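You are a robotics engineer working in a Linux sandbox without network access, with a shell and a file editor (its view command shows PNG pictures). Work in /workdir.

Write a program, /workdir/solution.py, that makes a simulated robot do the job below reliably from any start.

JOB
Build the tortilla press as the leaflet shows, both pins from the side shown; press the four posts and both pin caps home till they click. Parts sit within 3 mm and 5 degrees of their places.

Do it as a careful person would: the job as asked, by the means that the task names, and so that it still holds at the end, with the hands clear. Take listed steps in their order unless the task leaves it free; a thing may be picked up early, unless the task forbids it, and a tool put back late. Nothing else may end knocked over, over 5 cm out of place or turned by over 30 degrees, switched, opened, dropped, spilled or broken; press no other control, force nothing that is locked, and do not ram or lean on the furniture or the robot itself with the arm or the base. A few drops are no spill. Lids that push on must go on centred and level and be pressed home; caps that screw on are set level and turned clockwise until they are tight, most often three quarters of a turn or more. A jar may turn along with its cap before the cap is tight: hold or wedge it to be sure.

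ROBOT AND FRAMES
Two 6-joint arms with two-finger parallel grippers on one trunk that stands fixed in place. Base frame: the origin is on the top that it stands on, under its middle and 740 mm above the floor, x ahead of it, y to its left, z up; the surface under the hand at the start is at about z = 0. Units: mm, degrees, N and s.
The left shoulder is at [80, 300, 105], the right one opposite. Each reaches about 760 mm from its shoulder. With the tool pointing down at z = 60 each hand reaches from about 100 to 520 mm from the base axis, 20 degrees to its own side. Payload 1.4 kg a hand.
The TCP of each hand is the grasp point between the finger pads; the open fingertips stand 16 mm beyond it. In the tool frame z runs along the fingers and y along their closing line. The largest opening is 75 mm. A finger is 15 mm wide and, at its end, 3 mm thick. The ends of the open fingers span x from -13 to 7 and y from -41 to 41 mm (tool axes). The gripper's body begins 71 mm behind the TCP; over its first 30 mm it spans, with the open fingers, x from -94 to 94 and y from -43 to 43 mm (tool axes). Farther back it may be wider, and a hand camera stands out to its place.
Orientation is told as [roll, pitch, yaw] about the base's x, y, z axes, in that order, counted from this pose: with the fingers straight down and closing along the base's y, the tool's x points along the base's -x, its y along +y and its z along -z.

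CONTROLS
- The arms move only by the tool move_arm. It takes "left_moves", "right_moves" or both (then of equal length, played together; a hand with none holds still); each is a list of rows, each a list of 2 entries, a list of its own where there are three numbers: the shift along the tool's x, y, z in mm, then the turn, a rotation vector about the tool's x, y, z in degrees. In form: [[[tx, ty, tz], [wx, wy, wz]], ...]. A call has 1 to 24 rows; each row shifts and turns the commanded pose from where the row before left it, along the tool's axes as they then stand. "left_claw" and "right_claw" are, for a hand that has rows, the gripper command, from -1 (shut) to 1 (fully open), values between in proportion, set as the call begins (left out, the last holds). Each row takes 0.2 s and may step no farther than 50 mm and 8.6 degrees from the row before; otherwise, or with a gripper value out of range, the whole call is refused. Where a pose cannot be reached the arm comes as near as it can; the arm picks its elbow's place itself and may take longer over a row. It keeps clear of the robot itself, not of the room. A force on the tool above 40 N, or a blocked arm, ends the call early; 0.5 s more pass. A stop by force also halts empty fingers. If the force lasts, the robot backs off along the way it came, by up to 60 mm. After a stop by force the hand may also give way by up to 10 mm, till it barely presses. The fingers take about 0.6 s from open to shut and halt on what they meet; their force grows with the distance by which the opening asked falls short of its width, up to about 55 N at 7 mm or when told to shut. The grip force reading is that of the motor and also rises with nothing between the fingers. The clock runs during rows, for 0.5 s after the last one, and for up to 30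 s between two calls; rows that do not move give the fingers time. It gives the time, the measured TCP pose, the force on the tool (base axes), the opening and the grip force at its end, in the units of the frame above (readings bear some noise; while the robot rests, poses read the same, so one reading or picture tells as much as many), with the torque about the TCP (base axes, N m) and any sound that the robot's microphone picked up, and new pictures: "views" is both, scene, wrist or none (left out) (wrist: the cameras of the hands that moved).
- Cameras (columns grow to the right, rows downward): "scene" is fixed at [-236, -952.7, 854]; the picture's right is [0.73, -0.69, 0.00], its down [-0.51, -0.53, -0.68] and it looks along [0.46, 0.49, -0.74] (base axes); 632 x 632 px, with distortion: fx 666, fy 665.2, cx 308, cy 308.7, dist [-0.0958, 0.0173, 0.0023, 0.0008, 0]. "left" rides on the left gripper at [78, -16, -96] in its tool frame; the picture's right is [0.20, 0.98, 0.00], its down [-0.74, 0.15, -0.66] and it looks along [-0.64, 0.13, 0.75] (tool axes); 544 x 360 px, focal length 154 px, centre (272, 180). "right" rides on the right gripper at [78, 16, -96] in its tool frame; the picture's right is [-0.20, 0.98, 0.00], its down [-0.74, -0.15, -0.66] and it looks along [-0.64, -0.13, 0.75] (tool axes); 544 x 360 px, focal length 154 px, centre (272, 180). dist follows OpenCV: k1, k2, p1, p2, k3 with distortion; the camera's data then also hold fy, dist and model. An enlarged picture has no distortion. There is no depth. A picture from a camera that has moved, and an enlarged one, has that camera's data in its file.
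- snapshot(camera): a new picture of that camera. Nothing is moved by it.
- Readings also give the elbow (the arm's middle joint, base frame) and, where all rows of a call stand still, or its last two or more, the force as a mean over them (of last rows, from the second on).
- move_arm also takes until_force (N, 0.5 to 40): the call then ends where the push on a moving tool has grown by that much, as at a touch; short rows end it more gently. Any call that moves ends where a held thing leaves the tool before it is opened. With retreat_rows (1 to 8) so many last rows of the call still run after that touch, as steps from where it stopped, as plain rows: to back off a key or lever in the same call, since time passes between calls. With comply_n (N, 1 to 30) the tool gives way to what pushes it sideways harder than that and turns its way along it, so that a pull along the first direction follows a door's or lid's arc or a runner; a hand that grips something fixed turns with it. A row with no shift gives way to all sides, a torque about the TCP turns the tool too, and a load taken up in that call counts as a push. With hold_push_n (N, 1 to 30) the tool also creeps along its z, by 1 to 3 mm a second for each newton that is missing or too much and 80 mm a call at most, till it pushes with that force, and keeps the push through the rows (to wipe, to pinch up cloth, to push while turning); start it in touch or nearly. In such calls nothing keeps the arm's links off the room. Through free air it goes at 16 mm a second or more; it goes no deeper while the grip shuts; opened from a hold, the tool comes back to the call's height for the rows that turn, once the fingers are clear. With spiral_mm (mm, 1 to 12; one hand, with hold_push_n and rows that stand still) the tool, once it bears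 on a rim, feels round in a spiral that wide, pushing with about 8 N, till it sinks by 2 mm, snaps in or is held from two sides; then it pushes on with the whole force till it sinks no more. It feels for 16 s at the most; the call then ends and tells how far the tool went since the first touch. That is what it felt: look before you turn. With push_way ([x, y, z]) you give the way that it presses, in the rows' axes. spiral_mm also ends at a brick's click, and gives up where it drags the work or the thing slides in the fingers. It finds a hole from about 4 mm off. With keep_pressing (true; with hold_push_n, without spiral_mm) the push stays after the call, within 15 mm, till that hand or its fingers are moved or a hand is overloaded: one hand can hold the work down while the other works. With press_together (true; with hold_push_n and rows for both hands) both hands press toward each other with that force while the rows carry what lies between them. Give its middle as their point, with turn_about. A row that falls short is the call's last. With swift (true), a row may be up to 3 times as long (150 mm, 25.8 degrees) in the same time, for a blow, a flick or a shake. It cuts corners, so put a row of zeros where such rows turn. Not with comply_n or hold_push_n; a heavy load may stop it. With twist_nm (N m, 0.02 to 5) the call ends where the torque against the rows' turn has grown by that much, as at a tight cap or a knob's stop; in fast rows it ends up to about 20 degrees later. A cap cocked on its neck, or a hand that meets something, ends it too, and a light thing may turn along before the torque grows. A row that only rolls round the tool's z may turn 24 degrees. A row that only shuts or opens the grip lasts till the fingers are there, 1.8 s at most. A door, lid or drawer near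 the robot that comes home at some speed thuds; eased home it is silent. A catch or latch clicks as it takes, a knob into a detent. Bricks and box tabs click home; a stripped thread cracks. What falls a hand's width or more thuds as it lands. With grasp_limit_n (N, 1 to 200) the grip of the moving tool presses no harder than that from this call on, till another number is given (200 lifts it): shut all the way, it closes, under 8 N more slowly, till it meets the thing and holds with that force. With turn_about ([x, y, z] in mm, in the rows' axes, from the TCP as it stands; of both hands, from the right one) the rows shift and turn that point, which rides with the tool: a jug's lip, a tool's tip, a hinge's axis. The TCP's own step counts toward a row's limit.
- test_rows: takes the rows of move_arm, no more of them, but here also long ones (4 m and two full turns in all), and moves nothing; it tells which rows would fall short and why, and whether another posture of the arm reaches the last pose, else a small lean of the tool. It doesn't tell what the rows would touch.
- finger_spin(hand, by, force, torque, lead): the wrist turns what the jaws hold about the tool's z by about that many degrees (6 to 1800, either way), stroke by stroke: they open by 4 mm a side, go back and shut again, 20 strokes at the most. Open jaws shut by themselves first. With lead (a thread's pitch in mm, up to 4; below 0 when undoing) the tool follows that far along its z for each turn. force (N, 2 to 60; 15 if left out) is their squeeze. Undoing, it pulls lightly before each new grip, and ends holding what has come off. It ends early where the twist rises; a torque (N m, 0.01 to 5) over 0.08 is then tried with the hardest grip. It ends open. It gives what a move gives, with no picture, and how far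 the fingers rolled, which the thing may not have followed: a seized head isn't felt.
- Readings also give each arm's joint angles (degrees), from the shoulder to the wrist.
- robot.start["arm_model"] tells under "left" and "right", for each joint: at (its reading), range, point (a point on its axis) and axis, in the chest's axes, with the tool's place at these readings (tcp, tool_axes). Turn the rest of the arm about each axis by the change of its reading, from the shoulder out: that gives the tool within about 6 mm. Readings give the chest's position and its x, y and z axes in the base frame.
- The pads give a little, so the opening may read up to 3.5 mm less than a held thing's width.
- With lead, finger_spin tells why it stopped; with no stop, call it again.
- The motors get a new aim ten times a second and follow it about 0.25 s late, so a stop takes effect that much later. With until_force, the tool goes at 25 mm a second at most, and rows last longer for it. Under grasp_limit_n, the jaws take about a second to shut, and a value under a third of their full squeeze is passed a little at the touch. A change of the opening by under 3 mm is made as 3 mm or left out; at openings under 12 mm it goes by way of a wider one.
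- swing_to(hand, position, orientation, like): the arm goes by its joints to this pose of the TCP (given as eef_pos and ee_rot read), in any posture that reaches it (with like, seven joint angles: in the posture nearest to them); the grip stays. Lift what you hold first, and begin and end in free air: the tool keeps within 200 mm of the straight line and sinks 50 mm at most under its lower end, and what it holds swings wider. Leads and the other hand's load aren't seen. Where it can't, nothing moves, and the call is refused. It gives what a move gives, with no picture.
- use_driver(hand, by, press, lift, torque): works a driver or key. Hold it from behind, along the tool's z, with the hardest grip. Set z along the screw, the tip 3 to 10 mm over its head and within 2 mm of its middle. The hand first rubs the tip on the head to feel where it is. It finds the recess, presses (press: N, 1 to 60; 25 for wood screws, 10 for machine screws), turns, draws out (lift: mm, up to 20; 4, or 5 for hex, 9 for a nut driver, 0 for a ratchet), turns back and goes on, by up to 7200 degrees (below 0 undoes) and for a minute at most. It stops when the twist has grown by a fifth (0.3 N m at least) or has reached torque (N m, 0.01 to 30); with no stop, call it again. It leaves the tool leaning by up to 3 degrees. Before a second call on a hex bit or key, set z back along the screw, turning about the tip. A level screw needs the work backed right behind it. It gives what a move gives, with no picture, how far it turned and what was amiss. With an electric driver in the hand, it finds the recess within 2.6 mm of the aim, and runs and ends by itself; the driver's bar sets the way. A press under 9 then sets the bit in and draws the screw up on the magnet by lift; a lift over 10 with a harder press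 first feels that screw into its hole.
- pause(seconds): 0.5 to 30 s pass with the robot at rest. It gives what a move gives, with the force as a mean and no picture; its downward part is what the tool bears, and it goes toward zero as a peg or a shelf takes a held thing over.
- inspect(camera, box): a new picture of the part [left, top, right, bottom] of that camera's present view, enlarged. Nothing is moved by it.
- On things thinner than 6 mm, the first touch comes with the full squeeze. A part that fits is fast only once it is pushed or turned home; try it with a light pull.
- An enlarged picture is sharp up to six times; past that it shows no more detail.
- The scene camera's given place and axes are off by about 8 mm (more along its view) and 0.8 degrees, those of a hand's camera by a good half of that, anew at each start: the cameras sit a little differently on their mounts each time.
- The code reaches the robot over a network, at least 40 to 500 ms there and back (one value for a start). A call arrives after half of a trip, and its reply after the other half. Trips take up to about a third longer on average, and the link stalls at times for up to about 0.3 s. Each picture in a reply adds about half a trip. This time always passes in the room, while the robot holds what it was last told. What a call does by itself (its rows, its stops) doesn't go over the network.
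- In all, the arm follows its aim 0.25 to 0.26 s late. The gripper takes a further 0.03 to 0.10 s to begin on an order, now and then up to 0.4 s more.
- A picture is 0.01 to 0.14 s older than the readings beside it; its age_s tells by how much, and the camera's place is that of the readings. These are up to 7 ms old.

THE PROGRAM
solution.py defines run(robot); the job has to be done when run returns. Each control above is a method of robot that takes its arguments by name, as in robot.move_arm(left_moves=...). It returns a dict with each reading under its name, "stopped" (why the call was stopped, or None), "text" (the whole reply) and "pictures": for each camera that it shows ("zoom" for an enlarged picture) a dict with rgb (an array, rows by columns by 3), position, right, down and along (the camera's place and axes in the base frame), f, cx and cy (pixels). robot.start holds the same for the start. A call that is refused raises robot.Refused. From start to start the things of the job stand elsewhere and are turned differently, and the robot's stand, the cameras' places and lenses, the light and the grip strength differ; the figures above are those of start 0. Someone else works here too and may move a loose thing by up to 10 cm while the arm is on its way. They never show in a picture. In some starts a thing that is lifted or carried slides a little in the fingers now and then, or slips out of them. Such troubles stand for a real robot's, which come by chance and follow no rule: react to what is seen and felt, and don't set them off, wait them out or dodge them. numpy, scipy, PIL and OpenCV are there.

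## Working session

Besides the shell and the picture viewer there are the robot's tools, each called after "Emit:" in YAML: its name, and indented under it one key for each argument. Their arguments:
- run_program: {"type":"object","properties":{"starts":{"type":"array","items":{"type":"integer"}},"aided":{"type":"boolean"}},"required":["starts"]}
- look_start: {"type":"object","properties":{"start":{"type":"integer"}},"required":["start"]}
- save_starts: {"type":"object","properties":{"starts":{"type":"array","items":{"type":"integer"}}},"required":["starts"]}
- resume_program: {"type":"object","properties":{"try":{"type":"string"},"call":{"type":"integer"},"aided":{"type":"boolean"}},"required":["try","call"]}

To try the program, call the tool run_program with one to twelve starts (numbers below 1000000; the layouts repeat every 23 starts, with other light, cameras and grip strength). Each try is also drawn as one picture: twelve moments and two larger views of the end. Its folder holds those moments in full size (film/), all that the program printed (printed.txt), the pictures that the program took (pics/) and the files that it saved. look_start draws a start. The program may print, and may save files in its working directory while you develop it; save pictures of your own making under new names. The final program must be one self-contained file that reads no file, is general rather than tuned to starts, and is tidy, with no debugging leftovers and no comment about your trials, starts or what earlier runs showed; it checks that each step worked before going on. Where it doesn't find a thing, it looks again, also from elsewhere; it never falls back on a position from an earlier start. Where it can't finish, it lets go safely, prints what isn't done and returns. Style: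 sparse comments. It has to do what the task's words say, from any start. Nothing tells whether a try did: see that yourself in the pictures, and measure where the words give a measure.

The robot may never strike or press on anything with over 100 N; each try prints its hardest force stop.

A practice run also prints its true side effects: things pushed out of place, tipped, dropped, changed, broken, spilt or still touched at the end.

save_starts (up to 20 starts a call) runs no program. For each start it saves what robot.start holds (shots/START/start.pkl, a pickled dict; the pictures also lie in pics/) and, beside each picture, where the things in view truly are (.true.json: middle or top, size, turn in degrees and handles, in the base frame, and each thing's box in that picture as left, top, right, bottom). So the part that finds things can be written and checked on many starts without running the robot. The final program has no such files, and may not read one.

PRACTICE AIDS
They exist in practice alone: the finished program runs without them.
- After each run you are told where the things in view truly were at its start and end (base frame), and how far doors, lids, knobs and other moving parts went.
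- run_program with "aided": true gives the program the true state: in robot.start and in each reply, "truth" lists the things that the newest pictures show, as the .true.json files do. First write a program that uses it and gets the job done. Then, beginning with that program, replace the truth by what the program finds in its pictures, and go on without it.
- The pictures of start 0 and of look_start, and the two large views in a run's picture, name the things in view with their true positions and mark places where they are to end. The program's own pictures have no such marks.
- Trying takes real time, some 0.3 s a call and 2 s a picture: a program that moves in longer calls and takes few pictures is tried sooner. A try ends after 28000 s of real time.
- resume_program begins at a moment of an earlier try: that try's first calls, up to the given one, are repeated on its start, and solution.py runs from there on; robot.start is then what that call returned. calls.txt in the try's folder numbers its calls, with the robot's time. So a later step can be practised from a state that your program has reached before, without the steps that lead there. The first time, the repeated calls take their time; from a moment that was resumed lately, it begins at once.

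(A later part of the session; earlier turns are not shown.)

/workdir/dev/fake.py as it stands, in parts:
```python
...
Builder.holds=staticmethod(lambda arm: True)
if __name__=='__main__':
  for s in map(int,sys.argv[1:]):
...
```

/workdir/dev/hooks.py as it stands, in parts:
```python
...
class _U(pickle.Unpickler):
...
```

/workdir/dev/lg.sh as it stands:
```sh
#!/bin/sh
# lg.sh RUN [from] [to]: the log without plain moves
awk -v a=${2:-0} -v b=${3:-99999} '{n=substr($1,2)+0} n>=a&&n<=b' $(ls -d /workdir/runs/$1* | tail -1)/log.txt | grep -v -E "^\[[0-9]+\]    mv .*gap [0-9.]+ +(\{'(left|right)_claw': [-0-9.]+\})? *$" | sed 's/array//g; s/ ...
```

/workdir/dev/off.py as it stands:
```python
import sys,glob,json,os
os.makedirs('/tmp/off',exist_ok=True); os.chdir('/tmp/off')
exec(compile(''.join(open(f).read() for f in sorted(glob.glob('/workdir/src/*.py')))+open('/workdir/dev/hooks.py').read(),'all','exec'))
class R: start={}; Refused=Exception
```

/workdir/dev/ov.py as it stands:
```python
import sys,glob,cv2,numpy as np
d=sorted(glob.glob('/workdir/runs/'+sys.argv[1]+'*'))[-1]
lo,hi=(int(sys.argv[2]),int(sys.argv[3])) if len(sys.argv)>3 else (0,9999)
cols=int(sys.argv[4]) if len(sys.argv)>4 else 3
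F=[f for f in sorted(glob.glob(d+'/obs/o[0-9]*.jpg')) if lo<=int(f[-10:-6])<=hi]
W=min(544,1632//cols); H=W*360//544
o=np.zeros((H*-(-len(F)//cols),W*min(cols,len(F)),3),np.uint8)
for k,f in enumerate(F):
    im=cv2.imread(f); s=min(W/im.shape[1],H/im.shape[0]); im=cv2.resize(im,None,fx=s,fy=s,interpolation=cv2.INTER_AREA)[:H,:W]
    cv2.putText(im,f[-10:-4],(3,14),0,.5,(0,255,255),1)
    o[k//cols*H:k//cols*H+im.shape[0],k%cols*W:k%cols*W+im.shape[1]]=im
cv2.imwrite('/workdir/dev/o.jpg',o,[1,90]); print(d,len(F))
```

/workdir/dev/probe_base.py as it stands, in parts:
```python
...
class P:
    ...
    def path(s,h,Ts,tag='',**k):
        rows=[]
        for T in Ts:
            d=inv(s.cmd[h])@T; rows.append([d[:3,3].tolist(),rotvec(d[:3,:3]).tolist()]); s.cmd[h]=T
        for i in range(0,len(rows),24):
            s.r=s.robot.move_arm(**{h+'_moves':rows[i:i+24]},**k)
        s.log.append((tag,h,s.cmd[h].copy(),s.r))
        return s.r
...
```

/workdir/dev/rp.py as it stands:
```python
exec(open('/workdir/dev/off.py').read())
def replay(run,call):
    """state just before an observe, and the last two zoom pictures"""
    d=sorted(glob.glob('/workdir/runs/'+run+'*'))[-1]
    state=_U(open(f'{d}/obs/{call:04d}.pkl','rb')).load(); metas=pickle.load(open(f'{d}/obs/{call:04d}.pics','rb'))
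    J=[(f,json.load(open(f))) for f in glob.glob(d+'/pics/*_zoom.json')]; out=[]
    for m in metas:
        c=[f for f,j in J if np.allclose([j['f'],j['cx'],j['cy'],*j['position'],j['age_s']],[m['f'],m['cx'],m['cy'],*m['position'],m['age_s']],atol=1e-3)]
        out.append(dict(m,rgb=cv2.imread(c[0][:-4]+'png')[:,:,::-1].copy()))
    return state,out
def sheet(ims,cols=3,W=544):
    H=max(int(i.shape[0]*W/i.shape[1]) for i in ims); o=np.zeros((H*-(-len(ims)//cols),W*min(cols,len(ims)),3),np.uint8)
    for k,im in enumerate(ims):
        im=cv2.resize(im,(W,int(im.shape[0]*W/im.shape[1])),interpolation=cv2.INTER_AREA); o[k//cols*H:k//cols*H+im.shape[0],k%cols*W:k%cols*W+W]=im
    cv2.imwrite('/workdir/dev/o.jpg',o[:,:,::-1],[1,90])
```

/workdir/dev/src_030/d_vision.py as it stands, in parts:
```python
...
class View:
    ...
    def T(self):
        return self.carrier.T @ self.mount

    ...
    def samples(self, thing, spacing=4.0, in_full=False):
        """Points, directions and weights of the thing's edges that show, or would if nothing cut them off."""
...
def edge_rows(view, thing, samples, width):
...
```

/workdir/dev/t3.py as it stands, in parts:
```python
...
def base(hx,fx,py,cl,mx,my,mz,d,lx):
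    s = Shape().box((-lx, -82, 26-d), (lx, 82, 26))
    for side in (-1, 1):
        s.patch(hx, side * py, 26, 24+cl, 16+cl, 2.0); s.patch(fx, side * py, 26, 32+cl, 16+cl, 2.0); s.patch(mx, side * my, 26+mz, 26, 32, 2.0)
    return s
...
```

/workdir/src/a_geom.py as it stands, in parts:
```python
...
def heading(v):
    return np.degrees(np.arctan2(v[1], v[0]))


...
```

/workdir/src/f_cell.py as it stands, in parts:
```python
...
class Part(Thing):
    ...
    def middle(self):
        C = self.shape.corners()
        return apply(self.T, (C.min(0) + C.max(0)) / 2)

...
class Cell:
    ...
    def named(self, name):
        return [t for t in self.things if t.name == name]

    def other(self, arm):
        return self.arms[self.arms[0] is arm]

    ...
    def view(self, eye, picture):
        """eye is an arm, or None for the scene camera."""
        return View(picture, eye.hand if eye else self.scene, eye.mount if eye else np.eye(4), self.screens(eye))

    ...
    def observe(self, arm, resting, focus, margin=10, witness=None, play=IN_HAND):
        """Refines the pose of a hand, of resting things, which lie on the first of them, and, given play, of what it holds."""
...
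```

```bash
cd /workdir && sh dev/lg.sh 039_start124 505 640 220 | head -120
```

```text
[505] press 26 (([-7.4, -0.7, 2.1, 0.6, -1.4, 0.2]), ([ 2.1, 21.1, 2.3])) (([-7.8, 2.3, 3.3, -0.7, -1.6, -0.6]), ([ 1.5, -21.2, -1.2]))
[506] mv l 4 t 768.3 [439.4, 32.9, 67.9] F [1.3, 24.5, -0.5] gap 16.8 ['heard: snap']
[506] mv r 4 t 768.3 [439.1, -68.9, 48.8] F [-6.6, -23.4, -2.9] gap 0.0 ['heard: snap']
[506] press 30 (([-8.6, -1.2, 3.1, 0.6, -1.9, 0.2]), ([ 1.3, 24.5, -0.5])) (([-8.3, 2.5, 3.4, -0.8, -1.6, -0.6]), ([ -6.6, -23.4, -2.9]))
[508] span 24.928879661436298
[511] checkpoint review
[521] obs lw ['1.71 0.87 0.90 lid'] base: [ 0.8 1.4 -0.6 0.5 0. 0. ] lid: [ 0.5 1.6 -0.1 1.1 0.1 -0. ]
[521] checkpoint lay
[521] lay lid [0.8 0. 0.6] [ 0.8 -0.1]
[521] checkpoint lay
[521] lay lever [207.8 163.2 69.1] [207.8 370.6]
[521] plan lever 8.0 0.0s | l w30/46 tilt -20>-20 to [369. -6. 91.]
[524] obs l ['0.68 0.69 0.69 lever', '0.65 0.73 0.73 lever', '0.51 0.76 0.76 lever'] lever: [0.4 4.6 1.3 0.1 0.7 0.5]
[527] obs l ['0.70 0.70 0.70 lever', '0.73 0.74 0.74 lever', '0.71 0.73 0.73 lever'] lever: [ 1.5 0.5 -0.5 0. -0.5 -0.4]
[538] obs lw ['1.33 0.50 0.69 lever', '1.30 0.51 0.70 lever', '1.14 0.53 0.70 lever'] base: [ 0.7 -0.8 0.8 -0.4 -0.1 0.8] lever: [ 0.9 -0.3 -0.8 0.9 -0.1 0. ]
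[538] roll lever -1 [-0.8 0.4 -2.3] [-1.1 -0.9 -4.8] [ 5.3 -6.5 1.3]
[543] obs lw ['1.44 0.52 0.73 lever', '1.41 0.54 0.75 lever', '1.40 0.56 0.76 lever'] base: [ 0.2 0.9 -1. 0.2 0. -0.5] lever: [-0.7 0.2 -0.5 -0.7 -0.4 -0.3]
[543] roll lever -1 [-2.1 -3.9 0.3] [-1.8 -2.7 2.3] [1.7 0.6 0.8]
[546] obs lw ['1.40 0.52 0.74 lever', '1.30 0.56 0.75 lever', '1.22 0.53 0.76 lever'] base: [ 0.1 0.5 -0.2 0.1 -0.1 -0. ] lever: [-0.1 -0.4 0.8 0.8 0.5 0.3]
[546] roll lever -1 [ 0.1 -1.1 2.5] [0.3 0.6 1.5] [0.5 0.8 0.5]
[549] obs lw ['1.48 0.58 0.80 lever', '1.45 0.58 0.80 lever', '1.37 0.68 0.70 lever'] base: [ 0.8 1.1 -0.2 -0. -0. 0.2] lever: [-0.2 -0.1 0.3 -0.1 0.1 0.1]
[549] roll lever -1 [-0.5 -1. 0.1] [-0.5 -0.6 -2.2] [ 0.8 -2.3 -0.8]
[552] obs lw ['1.34 0.48 0.63 lever', '1.35 0.58 0.65 lever', '1.13 0.52 0.66 lever'] base: [ 1. -1.4 -0.2 0.1 0.1 0.3] lever: [-5.3 -0.1 -1.1 -0.3 -1.6 -0.1]
[552] roll lever -1 [-4.3 5.6 -2.3] [-4.3 3.6 4. ] [ 2.2 -2.2 3.8]
[558] obs lw ['1.40 0.51 0.66 lever', '1.40 0.57 0.65 lever', '1.14 0.49 0.66 lever'] base: [-0.9 -0.4 -0.1 -0. 0. -0. ] lever: [ 0.5 -0.1 0. 0.1 -0.3 0.2]
[558] set lever [-0.3 -3.6] [2.1 0.8] [2.1 1.1 2.8] [-2.3 1.3 3.7]
[562] obs lw ['1.37 0.51 0.64 lever', '1.34 0.46 0.64 lever', '1.14 0.52 0.68 lever'] base: [-0.7 -0.2 -0.3 0. 0.1 -0.3] lever: [-1.1 -0. 0. -0. 0.4 0.1]
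[562] set lever [-1.3 -3.7] [0.1 0.4] [0.1 0.5 2.6] [ 2. -1.2 8.1]
[566] obs lw ['1.38 0.56 0.85 lever', '1.34 0.57 0.86 lever', '1.19 0.59 0.85 lever'] base: [ 0.1 0.9 -0.4 0.1 -0. 0.1] lever: [ 1.6 0.4 -1.8 -0.1 0.3 0.5]
[566] lay lever [1.6 0.5 1.5] [1.6 0.8]
[566] checkpoint fit_pin
[567] test ('r', 1) mm and 4.0 degrees; no clear posture reaches the last pose from here; it does with the tool turned by [-10.0, 12.0, 0.0] degrees about the base axes)
[568] test ('r', 1) mm and 5.0 degrees; no clear posture reaches the last pose from here; it does with the tool turned by [-10.0, 11.0, -1.0] degrees about the base axes)
[570] plan pin 8.9 1.5s | r w18/29 tilt -15>-5 to [255. -67. 92.]
[575] obs r ['1.79 0.83 0.83 pin'] board: [-2.6 1.7 -0.4 0.2 0.5 0.5] pin: [-2.2 1.6 -0.1 0.2 0.5 0.3]
[587] obs rw ['1.74 0.87 0.88 base'] base: [-0.4 4.4 1.4 0.4 -0.1 -0.1] pin: [ 0.2 -1.5 1.7 -0.7 -0.1 0.1]
[587] pin [ -1.9 -95.8 35. ] [ -2.8 -95.8 32.8] [0.5 0. 0.2] [358.56 -5.87]
[591] obs rw ['1.75 0.86 0.86 base'] base: [-0.3 1.2 0.6 0.1 -0. 0.1] pin: [ 0. 0.1 -0. -0.2 -0. -0.1]
[591] pin [ -1.3 -83.6 -0.7] [ -1.2 -83.6 -1.4] [-0.4 -3.4 -1.1] [358.37 -5.52]
[594] obs rw ['1.76 0.86 0.87 base'] base: [-0.3 -0.1 0. -0. 0. 0. ] pin: [ 0.1 0. -0. 0. -0. -0. ]
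[594] pin [ 1.3 -79.9 0.1] [ 1.2 -79.9 0.2] [-1.6 -3. -2.1] [358.28 -5.56]
[597] obs rw ['0.88 0.88 0.90 base'] base: [-0. 0.1 0.1 0. 0.1 0.1] pin: [-0. 0. 0. 0. 0. -0.]
[597] pin [ 1. -62.7 -0.1] [ 0.8 -62.7 0. ] [-0.7 -2.9 -1.2] [358.38 -5.48]
[600] obs rw ['0.85 0.85 0.86 base'] base: [-0.1 0.1 0.1 -0. 0. 0.1] pin: [ 0. -0. 0. 0. -0. -0.]
[600] pin [ 0.8 -46.5 -0.6] [ 0.7 -46.5 -0.4] [-1.8 -3.1 -2. ] [358.48 -5.29]
[603] obs rw ['0.85 0.85 0.87 base'] base: [-0.2 -0. 0.4 0. -0. 0.1] pin: [ 0. 0. 0. -0. 0. 0.]
[603] pin [ 0.4 -28.2 -0.9] [ 0.7 -28.2 -0.1] [ 0.4 -0.5 0.7] [358.36 -5.35]
[606] obs rw ['0.83 0.83 0.86 base'] base: [-0.1 0.3 -0. 0. 0. -0. ] pin: [ 0. 0. -0. 0. -0. -0.]
[606] pin [ 0.4 -16.4 0.4] [ 0.8 -16.4 0.3] [-2.9 -5.1 -1.9] [358.43 -5.05]
[608] checkpoint fit_cap
[608] plan cap 8.7 0.0s | l w18/29 tilt -40>-40 to [254. 44. 90.]
[608] plan pin 8.5 0.3s | r w0/0 tilt 18>18 to [253. -59. 85.]
[608] plan cap 16.6 1.5s | r w18/29 tilt 0>-15 to [273. 132. 22.] | l w18/29 tilt -40>-40 to [254. 46. 91.]
[615] obs r ['1.86 0.95 0.95 cap'] board: [ 1. -0.4 -0.9 -0.1 0.1 0.2] cap: [ 4.6 -0.4 -0.8 -0.2 0.1 0.1]
[618] obs r ['1.91 0.94 0.94 cap'] board: [-0. -0.1 -0.3 -0.1 0. -0. ] cap: [ 0.2 -0.2 -0.4 -0.1 0.1 -0.2]
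[626] obs r ['1.71 0.81 0.81 base'] base: [ 1. 0.3 -2.6 0.1 0.3 0. ] cap: [-0.2 -0. 0.3 0.1 0. 0. ]
[628] obs r ['1.84 0.90 0.90 cap'] base: [ 1.5 -1. -1. -0.1 0.1 0. ] cap: [-0. 0. -0. 0.1 0. -0.1]
[631] plan cap 9.0 0.0s | l w18/29 tilt -40>-40 to [254. 44. 90.]
[637] obs l ['1.67 0.82 0.82 cap'] base: [-2.9 -0.6 1. -0.3 0.3 0. ] cap: [-4.1 -1.1 0.8 0. 0.5 0.2]
[640] obs l ['1.66 0.79 0.79 cap'] base: [-0.9 -0.5 -0.9 0.2 0. -0.1] cap: [-0.7 0.1 -0.5 0. -0.1 -0.1]
```

```bash
cd /workdir && python3 dev/ov.py 039_start124 521 566 3; cat runs/039_start124/printed.txt | head -60; ls runs/039_start124/pics | head
```

```text
/workdir/runs/039_start124 20
The press is built.
000_left.json
000_left.png
000_right.json
000_right.png
000_scene.json
000_scene.png
001_zoom.json
001_zoom.png
003_zoom.json
003_zoom.png
```

View /workdir/dev/o.jpg

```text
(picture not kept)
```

```bash
cd /workdir && cat > dev/u1.py <<'EOF'
exec(open('/workdir/dev/off.py').read())
import sys
for run in sys.argv[1:]:
    d='/workdir/runs/'+run
    print(run)
    for f in sorted(glob.glob(d+'/cp_*.pkl')):
        b=_U(open(f,'rb')).load()[0]
        L=b.cell.named('lever')
        print(os.path.basename(f),[(t.middle().round(1),round(heading(t.T[:3,0]),1)) for t in L], b.base.middle().round(1))
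EOF
python3 dev/u1.py 039_start124 039_start120; grep -n -i lever runs/039_start124/log.txt | head -12;  grep -n -i lever runs/039_start120/log.txt | head -12; ls runs/039_start124/film
```

```text
039_start124
cp_0133_fit_post.pkl [(array([449.6, 272.4,  24.5]), np.float64(95.0))] [357.8  -4.7  13.4]
cp_0197_fit_post.pkl [(array([449.6, 272.4,  24.5]), np.float64(95.0))] [357.2  -4.8  36. ]
cp_0276_fit_post.pkl [(array([449.6, 272.4,  24.5]), np.float64(95.0))] [357.5  -5.9  36. ]
cp_0304_fit_post.pkl [(array([449.6, 272.4,  24.5]), np.float64(95.0))] [357.7  -5.8  48. ]
cp_0352_lay.pkl [(array([449.6, 272.4,  24.5]), np.float64(95.0))] [358.5  -5.6  48. ]
cp_0403_fit_pin.pkl [(array([449.6, 272.4,  24.5]), np.float64(95.0))] [358.8  -4.9  48. ]
cp_0445_fit_cap.pkl [(array([449.6, 272.4,  24.5]), np.float64(95.0))] [357.8  -4.2  48. ]
cp_0511_review.pkl [(array([449.6, 272.4,  24.5]), np.float64(95.0))] [357.3  -5.6  48. ]
cp_0521_lay.pkl [(array([449.6, 272.4,  24.5]), np.float64(95.0))] [357.7  -6.2  48. ]
cp_0566_fit_pin.pkl [(array([371. ,  -6.5,  94.5]), np.float64(1.3))] [358.9  -6.9  48. ]
cp_0608_fit_cap.pkl [(array([370.7,  -4.7,  94.6]), np.float64(1.2))] [358.5  -5.1  48. ]
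cp_0675_review.pkl [(array([371.2,  -4.4,  94.5]), np.float64(1.2))] [358.8  -5.   48. ]
cp_0685_lay.pkl [(array([370.4,  -5.3,  94.5]), np.float64(1.3))] [358.9  -5.1  48. ]
039_start120
cp_0126_fit_post.pkl [(array([454.3, 351.7,  24.5]), np.float64(99.3))] [355.1  73.4  13.4]
cp_0192_fit_post.pkl [(array([454.3, 351.7,  24.5]), np.float64(99.3))] [355.1  73.4  36. ]
cp_0261_fit_post.pkl [(array([454.3, 351.7,  24.5]), np.float64(99.3))] [355.1  73.3  36. ]
cp_0307_fit_post.pkl [(array([454.3, 351.7,  24.5]), np.float64(99.3))] [356.   73.5  48. ]
cp_0427_fit_post.pkl [(array([454.3, 351.7,  24.5]), np.float64(99.3))] [355.6  72.   48. ]
cp_0449_lay.pkl [(array([454.3, 351.7,  24.5]), np.float64(99.3))] [355.3  72.7  48. ]
cp_0505_fit_pin.pkl [(array([454.3, 351.7,  24.5]), np.float64(99.3))] [354.9  72.6  48. ]
cp_0545_fit_cap.pkl [(array([454.3, 351.7,  24.5]), np.float64(99.3))] [355.1  74.1  48. ]
cp_0610_review.pkl [(array([454.3, 351.7,  24.5]), np.float64(99.3))] [356.2  73.4  48. ]
cp_0620_lay.pkl [(array([454.3, 351.7,  24.5]), np.float64(99.3))] [356.2  72.7  48. ]
cp_0657_fit_pin.pkl [(array([366.5,  72.9,  93.1]), np.float64(-1.2))] [355.4  72.7  48. ]
cp_0693_fit_cap.pkl [(array([366.3,  73.9,  93.2]), np.float64(-1.0))] [355.1  73.7  48. ]
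cp_0766_review.pkl [(array([367.2,  73.2,  93.2]), np.float64(-1.5))] [355.7  73.1  48. ]
cp_0776_lay.pkl [(array([371.3,  72.6,  93.5]), np.float64(-1.3))] [355.7  72.8  48. ]
16:[19]   sight lever 1.01 1.00 1 [450. 272.  26.]
25:[19] examined (1827, 1803) 204s [('board', 227, -354), ('rack', 270, -188), ('lid', 278, 251), ('leaflet', 602, -49), ('lever', 450, 272), ('tall post', 426, -139), ('jar', 220, 403), ('jar', 331, 403), ('short post', 136, -115), ('pin', 172, -354), ('pin', 227, -358), ('cap', 279, -383), ('cap', 282, -323)]
518:[521]   lay lever [207.8 163.2  69.1] [207.8 370.6]
519:[521] plan lever 8.0 0.0s | l w30/46 tilt -20>-20 to [369.  -6.  91.]
521:[524] obs l ['0.68 0.69 0.69 lever', '0.65 0.73 0.73 lever', '0.51 0.76 0.76 lever'] lever: [0.4 4.6 1.3 0.1 0.7 0.5]
523:[527] obs l ['0.70 0.70 0.70 lever', '0.73 0.74 0.74 lever', '0.71 0.73 0.73 lever'] lever: [ 1.5  0.5 -0.5  0.  -0.5 -0.4]
531:[538] obs lw ['1.33 0.50 0.69 lever', '1.30 0.51 0.70 lever', '1.14 0.53 0.70 lever'] base: [ 0.7 -0.8  0.8 -0.4 -0.1  0.8] lever: [ 0.9 -0.3 -0.8  0.9 -0.1  0. ]
532:[538]   roll lever -1 [-0.8  0.4 -2.3] [-1.1 -0.9 -4.8] [ 5.3 -6.5  1.3]
536:[543] obs lw ['1.44 0.52 0.73 lever', '1.41 0.54 0.75 lever', '1.40 0.56 0.76 lever'] base: [ 0.2  0.9 -1.   0.2  0.  -0.5] lever: [-0.7  0.2 -0.5 -0.7 -0.4 -0.3]
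537:[543]   roll lever -1 [-2.1 -3.9  0.3] [-1.8 -2.7  2.3] [1.7 0.6 0.8]
539:[546] obs lw ['1.40 0.52 0.74 lever', '1.30 0.56 0.75 lever', '1.22 0.53 0.76 lever'] base: [ 0.1  0.5 -0.2  0.1 -0.1 -0. ] lever: [-0.1 -0.4  0.8  0.8  0.5  0.3]
540:[546]   roll lever -1 [ 0.1 -1.1  2.5] [0.3 0.6 1.5] [0.5 0.8 0.5]
23:[19]   sight lever 1.02 1.00 1 [454. 352.  25.]
29:[19] examined (1782, 1795) 255s [('base', 355, 74), ('lid', 247, 291), ('crate', 342, 675), ('leaflet', 579, 42), ('lever', 454, 352), ('tall post', 119, 91), ('tall post', 102, -46), ('jar', 206, 504), ('jar', 317, 503), ('short post', 430, -120)]
569:[620]   lay lever [218.7 167.2  69.1] [218.7 372. ]
570:[620] plan lever 7.4 0.0s | l w30/46 tilt -10>-10 to [369.  72.  92.]
572:[623] obs l ['0.64 0.65 0.65 lever', '0.60 0.62 0.62 lever', '0.43 0.68 0.68 lever'] lever: [-0.5  8.  -0.7  0.4  0.   0.3]
574:[626] obs l ['0.65 0.66 0.66 lever', '0.65 0.65 0.65 lever', '0.66 0.66 0.66 lever'] lever: [-0.   0.4 -0.4  0.  -0.1 -0.1]
580:[635] obs lw ['1.45 0.54 0.73 lever', '1.40 0.53 0.71 lever', '1.22 0.55 0.71 lever'] base: [ 1.7  0.   0.9 -0.2 -0.2  0.1] lever: [-0.4 -0.4 -0.8 -0.8  0.1  0.3]
581:[635]   roll lever -1 [-4.1 -0.4 -1.8] [-3.9  1.3 -4.9] [ 4.5 -3.8  1.3]
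584:[639] obs lw ['1.46 0.54 0.70 lever', '1.41 0.56 0.72 lever', '1.41 0.56 0.70 lever'] base: [-1.3 -1.6 -0.   0.  -0.  -0.3] lever: [ 1.1  0.1 -0.   0.2 -0.4 -0.2]
585:[639]   roll lever -1 [3.  1.9 0.3] [3.1 2.4 0.8] [ 3.4 -0.9  1. ]
587:[642] obs lw ['1.46 0.55 0.70 lever', '1.40 0.57 0.69 lever', '1.37 0.56 0.68 lever'] base: [-0.2 -0.2  0.  -0.1 -0.1 -0. ] lever: [-0.  -0.1  0.1 -0.  -0.1 -0.1]
588:[642]   roll lever -1 [ 0.1 -0.2 -0.7] [ 0.1 -0.2 -1.1] [ 4.1 -2.1  0. ]
00_0s.png
01_72s.png
02_94s.png
03_145s.png
04_182s.png
05_261s.png
06_330s.png
07_461s.png
08_574s.png
09_791s.png
10_929s.png
11_1035s.png
```

View /workdir/runs/039_start124/film.png

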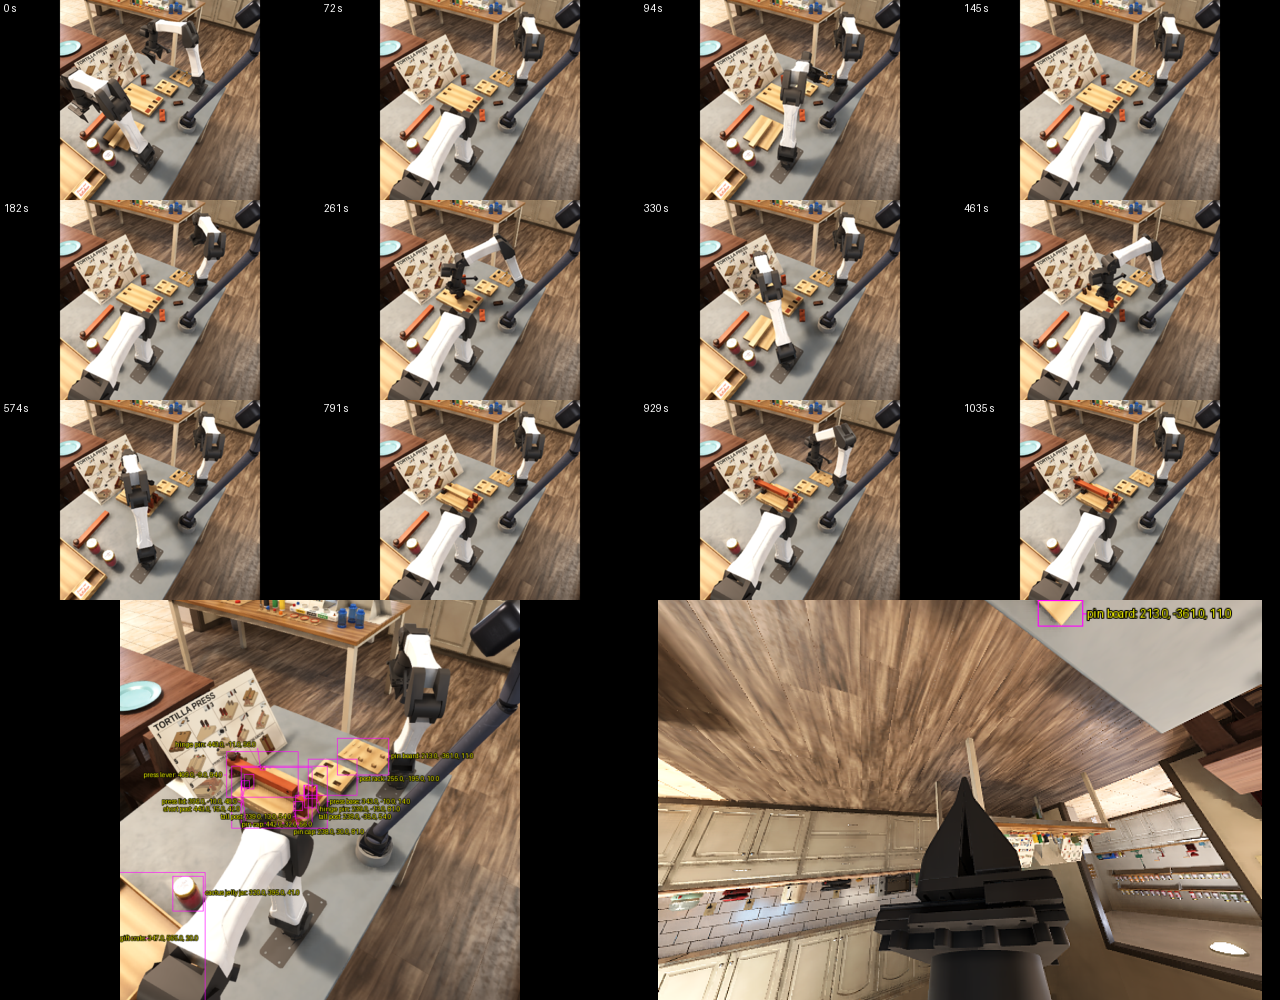

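```bash
cd /workdir && python3 - <<'EOF'
import cv2,glob,numpy as np
rows=[]
for run in ('039_start124','039_start120'):
    F=sorted(glob.glob(f'runs/{run}/film/*.png'))
    ims=[cv2.imread(f) for f in F]
    print(ims[0].shape,[f.split('/')[-1] for f in F])
    h,w=ims[0].shape[:2]
    sel=[1,5,7,8]
    rows.append(np.hstack([cv2.resize(ims[i][int(.4*h):int(.95*h),0:int(.55*w)],(400,400)) for i in sel]))
cv2.imwrite('dev/o.jpg',np.vstack(rows))
EOF
grep -n "^5[12][0-9]" runs/039_start124/calls.txt | cut -c1-200 | head -20
```

```text
(400, 640, 3) ['00_0s.png', '01_72s.png', '02_94s.png', '03_145s.png', '04_182s.png', '05_261s.png', '06_330s.png', '07_461s.png', '08_574s.png', '09_791s.png', '10_929s.png', '11_1035s.png']
(400, 640, 3) ['00_0s.png', '01_69s.png', '02_98s.png', '03_147s.png', '04_209s.png', '05_262s.png', '06_357s.png', '07_442s.png', '08_605s.png', '09_828s.png', '10_920s.png', '11_1042s.png']
510:510 776.9 s move_arm
511:511 778.7 s move_arm
512:512 779.1 s test_rows
513:513 784.6 s move_arm
514:514 785.8 s move_arm
515:515 786.1 s test_rows
516:516 791.0 s move_arm
517:517 791.5 s test_rows
518:518 791.9 s test_rows
519:519 796.6 s move_arm
520:520 796.9 s inspect
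521:521 797.4 s inspect
522:522 801.7 s test_rows
523:523 804.3 s move_arm
524:524 804.5 s inspect
525:525 805.4 s test_rows
526:526 806.7 s move_arm
527:527 806.9 s inspect
528:528 807.7 s test_rows
529:529 808.7 s move_arm
```

View /workdir/dev/o.jpg

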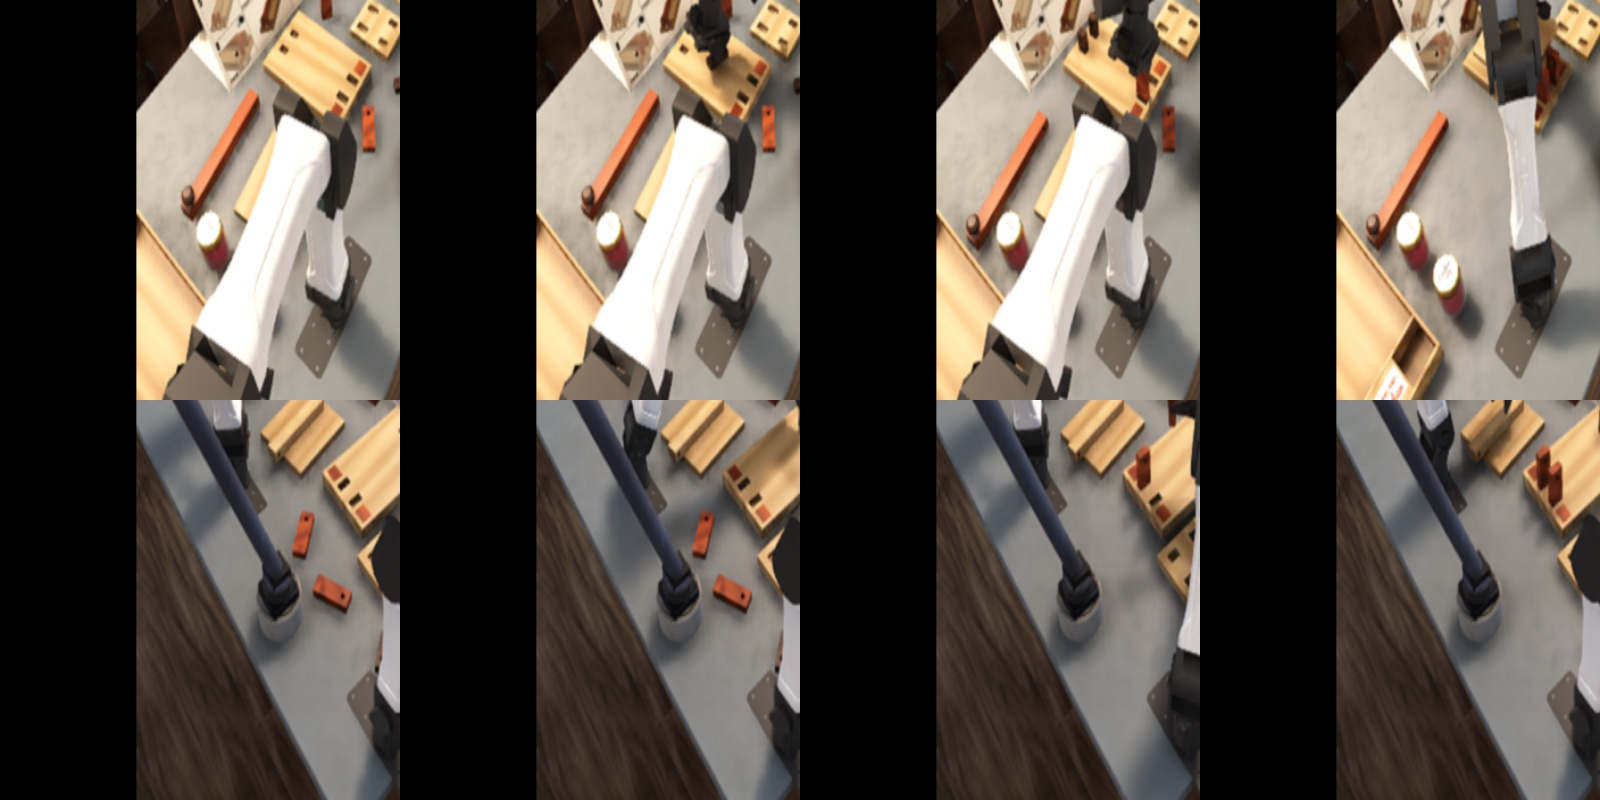

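```bash
cd /workdir && awk '{n=substr($1,2)+0} n>=150&&n<=305' runs/039_start124/log.txt | grep -E "mv l|plan|checkpoint" | cut -c1-150 | head -70; python3 - <<'EOF'
import cv2,glob,numpy as np
F=sorted(glob.glob('/workdir/runs/039_start120/film/*.png'))
ims=[cv2.imread(f) for f in F]
cv2.imwrite('/workdir/dev/o.jpg',np.vstack([np.hstack([ims[i][:,120:520] for i in r]) for r in ((1,3,4,5),(6,7,8,9))]))
EOF
```

```text
[151] plan short post 22.3 0.3s | l w24/37 tilt 30>-60 to [382.  61.  80.] | l w16/29 tilt -15>-15 to [455.  21.  70.]
[156]    mv l 23 t 279.7 [352.2, 14.9, 86.8] F [1.8, 0.1, 1.3] gap 36.8 {'left_claw': -0.01}  
[159]    mv l 4 t 282.2 [351.2, 13.2, 67.0] F [-2.8, 1.7, -0.5] gap 36.8   
[160]    mv l 1 t 283.1 [354.1, 13.3, 65.3] F [-4.1, 1.0, 1.3] gap 36.8   
[161]    mv l 4 t 284.7 [356.2, 13.1, 48.0] F [0.3, -0.8, 1.7] gap 36.8   
[162]    mv l 2 t 286.1 [356.1, 13.2, 47.9] F [1.5, -0.2, 1.8] gap 23.2 {'left_claw': -1.0}  
[163]    mv l 5 t 287.8 [357.9, 13.1, 83.0] F [-2.0, 1.0, -1.8] gap 23.2   
[165]    mv l 24 t 293.7 [367.5, 60.0, 118.8] F [3.1, -1.3, 0.8] gap 23.2   
[167]    mv l 5 t 296.2 [368.0, 61.0, 88.2] F [-0.4, 0.1, 2.2] gap 23.2   
[169]    mv l 5 t 298.6 [369.1, 60.1, 79.8] F [0.9, 0.3, 3.0] gap 23.2   
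[170]    mv l 2 t 299.9 [369.6, 59.3, 79.2] F [-0.7, 0.0, 0.5] gap 37.2 {'left_claw': -0.01}  
[171]    mv l 5 t 301.7 [371.4, 59.1, 118.3] F [-0.5, -0.2, -1.9] gap 37.2   
[171] plan short post 13.2 0.0s | l w16/29 tilt -15>-15 to [455.  21.  70.]
[173]    mv l 17 t 306.4 [368.6, 46.3, 121.6] F [5.0, -2.5, 1.4] gap 29.2 {'left_claw': -0.23}  
[176]    mv l 3 t 308.6 [368.6, 48.1, 103.5] F [-2.8, 2.1, -1.4] gap 29.2   
[177]    mv l 4 t 310.3 [368.2, 48.2, 86.1] F [1.2, -1.2, 1.4] gap 29.2   
[178]    mv l 2 t 311.7 [368.1, 48.6, 84.9] F [2.0, -1.3, 1.0] gap 15.5 {'left_claw': -1.0}  
[179]    mv l 5 t 313.4 [369.9, 47.5, 124.2] F [-2.3, 2.2, -1.9] gap 15.5   
[181]    mv l 6 t 315.8 [442.4, 15.7, 116.8] F [-7.8, 5.9, -3.4] gap 15.5   
[183]    mv l 6 t 318.4 [440.5, 19.0, 88.5] F [6.1, -3.6, 2.7] gap 15.5   
[184]    mv l 6 t 320.3 [439.7, 17.4, 89.3] F [6.6, -4.6, 1.3] gap 15.5   
[186]    mv l 6 t 322.9 [440.6, 15.4, 92.1] F [6.1, -3.5, 1.9] gap 15.5   
[188]    mv l 6 t 325.5 [441.3, 16.1, 76.0] F [5.4, -4.7, 1.4] gap 15.5   
[189]    mv l 3 t 326.9 [441.2, 16.0, 72.0] F [3.9, -2.3, 0.4] gap 15.5   
[190]    mv l 2 t 328.1 [440.6, 16.1, 70.8] F [3.8, -2.7, 6.3] gap 15.5   
[191]    mv l 2 t 329.2 [440.3, 15.9, 70.2] F [5.3, -3.2, 10.5] gap 15.5   
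[192]    mv l 2 t 330.4 [440.4, 16.1, 69.4] F [1.1, 0.3, 11.2] gap 15.5   
[193]    mv l 2 t 331.6 [440.3, 16.4, 68.9] F [2.4, -1.6, 16.4] gap 15.5   
[194]    mv l 2 t 332.7 [440.5, 16.4, 67.5] F [0.6, -0.2, 15.6] gap 15.5   ['heard: snap']
[195]    mv l 6 t 334.7 [441.2, 15.2, 70.9] F [7.0, -4.0, 0.8] gap 15.2   
[196]    mv l 2 t 336.0 [442.2, 14.5, 73.4] F [-4.1, 2.7, -1.0] gap 29.2 {'left_claw': -0.23}  
[197]    mv l 5 t 337.8 [442.9, 13.0, 113.0] F [2.3, -1.1, -0.3] gap 29.2   
[197] checkpoint fit_post
[207] plan short post 30.6 11.7s | l w24/37 tilt -8>-7 to [355.  44.  47.] | l w24/37 tilt 30>-60 to [328.   5.  61.] | r w16/29 tilt -22>-23 to [454.
[210]    mv l 24 t 351.2 [122.0, -96.9, 68.5] F [-2.4, 7.2, -2.3] gap 37.2 {'left_claw': -0.01}  
[211]    mv l 1 t 352.1 [122.9, -107.2, 60.2] F [-2.6, 5.7, -1.2] gap 37.2 {'left_claw': -0.01}  
[214]    mv l 3 t 354.3 [124.3, -116.6, 47.5] F [-0.1, -0.7, 1.8] gap 37.2   
[217]    mv l 1 t 356.1 [124.3, -116.3, 43.6] F [-0.1, 0.6, 2.1] gap 37.2   
[218]    mv l 4 t 357.6 [125.7, -116.4, 25.4] F [0.3, -0.6, 2.0] gap 37.2   
[219]    mv l 2 t 358.9 [124.8, -117.0, 25.0] F [-0.7, 5.1, 0.6] gap 23.0 {'left_claw': -1.0}  
[220]    mv l 5 t 360.7 [125.3, -117.8, 60.4] F [-0.3, 0.9, -1.4] gap 23.0   
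[224]    mv l 24 t 367.3 [310.9, 22.9, 153.0] F [-2.0, 2.1, -3.8] gap 23.0   
[225]    mv l 6 t 369.3 [344.4, 38.8, 91.2] F [1.1, 0.0, 2.2] gap 23.0   
[227]    mv l 5 t 371.6 [342.9, 40.1, 56.1] F [2.5, -2.4, 0.6] gap 23.0   
[229]    mv l 5 t 374.0 [343.3, 39.1, 47.9] F [0.0, 0.3, 1.7] gap 23.0   
[230]    mv l 2 t 375.4 [343.7, 39.0, 47.5] F [-0.6, 1.3, 0.7] gap 37.0 {'left_claw': -0.01}  
[231]    mv l 5 t 377.2 [343.9, 38.8, 84.6] F [0.0, 0.9, -1.8] gap 37.0   
[231] plan short post 23.6 0.1s | l w24/37 tilt 30>-60 to [329.   4.  61.] | r w16/29 tilt -23>-23 to [454. -27.  69.]
[233]    mv l 7 t 380.0 [349.0, 42.4, 88.9] F [-2.4, 0.3, 0.2] gap 37.0 {'left_claw': -0.01}  
[236]    mv l 4 t 382.4 [348.9, 43.7, 67.0] F [0.1, 0.0, 1.0] gap 37.0   
[237]    mv l 4 t 384.0 [348.4, 43.1, 48.6] F [-0.1, 0.2, 1.3] gap 37.0   
[238]    mv l 2 t 385.3 [348.2, 42.5, 48.0] F [-4.5, 1.0, 1.5] gap 23.5 {'left_claw': -1.0}  
[239]    mv l 5 t 387.1 [347.7, 43.0, 82.9] F [-0.3, 0.1, -2.2] gap 23.5   
[241]    mv l 22 t 392.7 [313.2, 2.4, 98.9] F [0.7, 0.6, 3.2] gap 23.5   
[243]    mv l 5 t 395.6 [314.3, 1.6, 68.1] F [-0.2, -0.2, 2.3] gap 23.5   
[245]    mv l 5 t 398.0 [315.1, 1.6, 60.5] F [-0.3, 0.0, 2.2] gap 23.5   
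[246]    mv l 2 t 399.3 [315.4, 2.0, 59.6] F [-0.6, -0.7, 2.3] gap 37.5 {'left_claw': -0.01}  
[247]    mv l 5 t 401.1 [316.3, 0.8, 99.6] F [0.6, -0.6, -1.8] gap 37.5   
[247] plan short post 14.3 0.0s | r w16/29 tilt -22>-23 to [454. -27.  69.]
[249]    mv l 24 t 407.4 [10.2, 612.4, 230.2] F [0.5, -3.1, -3.2] gap 37.5   
[250]    mv l 2 t 408.6 [7.2, 609.9, 198.7] F [0.1, 4.5, 2.3] gap 37.5   
[276] checkpoint fit_post
[276] plan tall post 9.3 0.0s | r w32/45 tilt -8>-8 to [253.  14.  94.]
[304] checkpoint fit_post
```

View /workdir/dev/o.jpg

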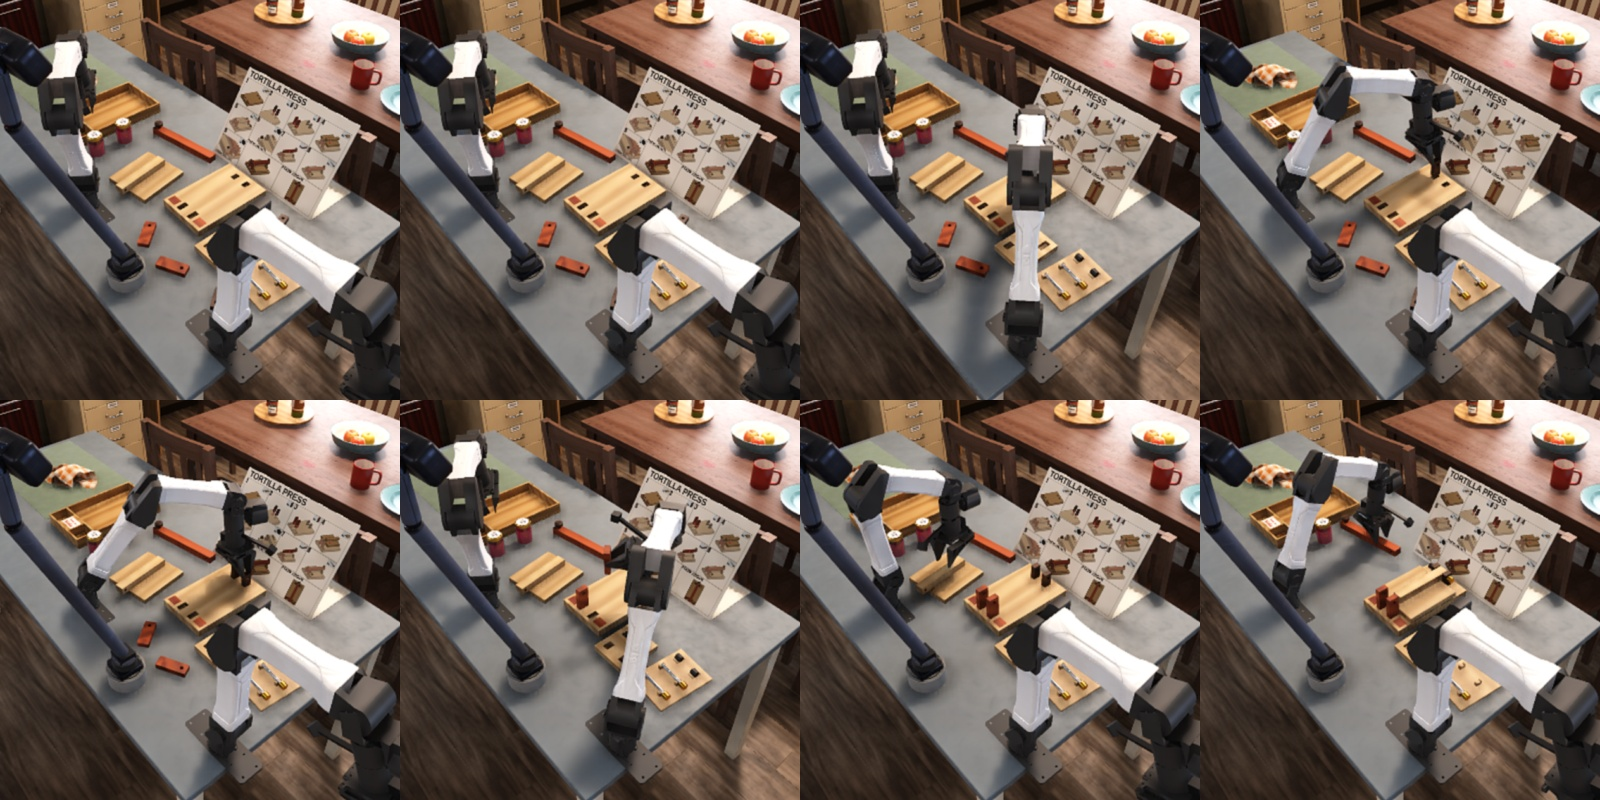

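```bash
cd /workdir && cat dev/rv.py; for r in runs/039_*; do echo $r $(ls $r/obs/[0-9]*.pkl | wc -l); done; df -h /workdir | tail -1
```

```text
exec(open('/workdir/dev/rp.py').read())
def survey_view(run,call):
    d=sorted(glob.glob('/workdir/runs/'+run+'*'))[-1]
    S,carrier,mount,p=_U(open(f'{d}/obs/v{call:04d}.pkl','rb')).load()
    p['rgb']=cv2.imread(f'{d}/obs/v{call:04d}.png')[:,:,::-1].copy()
    eye=next((a for a in S.cell.arms if a.hand is carrier),None)
    return S,View(p,carrier,mount,S.cell.screens(eye))
runs/039_start115 99
runs/039_start116 98
runs/039_start118 79
runs/039_start120 126
runs/039_start121 151
runs/039_start124 104
runs/039_start127 132
runs/039_start129 109
runs/039_start130 114
runs/039_start132 97
runs/039_start136 100
runs/039_start137 103
/dev/vda        252G  8.9G   73G  11% /
```

```bash
cd /workdir && cat > dev/u2.py <<'EOF'
exec(open('/workdir/dev/rp.py').read())
import sys
_J={}
def load(d,call):
    state=_U(open(f'{d}/obs/{call:04d}.pkl','rb')).load(); metas=pickle.load(open(f'{d}/obs/{call:04d}.pics','rb'))
    if d not in _J: _J[d]=[(f,json.load(open(f))) for f in glob.glob(d+'/pics/*_zoom.json')]
    cell,arm,resting,focus,margin,wc=state
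    out=[]
    for m in metas[-1-bool(wc):]:
        c=[f for f,j in _J[d] if np.allclose([j['f'],j['cx'],j['cy'],*j['position'],j['age_s']],[m['f'],m['cx'],m['cy'],*m['position'],m['age_s']],atol=1e-3)]
        out.append(dict(m,rgb=cv2.imread(c[0][:-4]+'png')[:,:,::-1].copy()))
    own=cell.view(arm,out[-1]); wit=None
    if wc:
        eye=None if out[0]['rgb'].shape[0]==632 else cell.other(arm)
        wit=cell.view(eye,out[0]); wit.carrier=wc
    cell.zoom=lambda *a,**k: own
    return cell,arm,resting,focus,margin,wit,own
if __name__=='__main__':
  for run in sys.argv[1:]:
    d='/workdir/runs/'+run; res=[]
    for f in sorted(glob.glob(d+'/obs/[0-9]*.pics')):
        call=int(f[-9:-5])
        try: cell,arm,resting,focus,margin,wit,own=load(d,call)
        except Exception as e: print(run,call,'skip',repr(e)); continue
        try: cell.observe(arm,resting,focus,margin,wit); lost=False
        except Lost: lost=True
        for t in resting+[arm.held]*bool(arm.held):
            data=[]
            for v in [own]+[wit]*bool(wit):
                s=v.samples(t)
                if len(s[0])>=4: data.append((edge_rows(v,t,s,0.8)[2],s[1],s[2]))
            res.append((run,call,t.name,t is arm.held,lost,data))
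    pickle.dump(res,open(f'/tmp/ends_{run}.pkl','wb')); print(run,len(res),flush=True)
EOF
(time python3 dev/u2.py 039_start124 039_start115 039_start118 039_start127 039_start130 039_start136 > /tmp/u2a.txt 2>&1 &  python3 dev/u2.py 039_start120 039_start116 039_start121 039_start129 039_start132 039_start137 > /tmp/u2b.txt 2>&1; wait) ; tail -n 20 /tmp/u2a.txt /tmp/u2b.txt
```

```text
==> /tmp/u2a.txt <==
039_start124 182
039_start115 180
039_start118 103
039_start127 248
039_start130 207
039_start136 180

==> /tmp/u2b.txt <==
039_start120 227
039_start116 174
039_start121 236
039_start129 187
039_start132 174
039_start137 182
real	3m33.450s
user	3m29.495s
sys	0m1.128s
```

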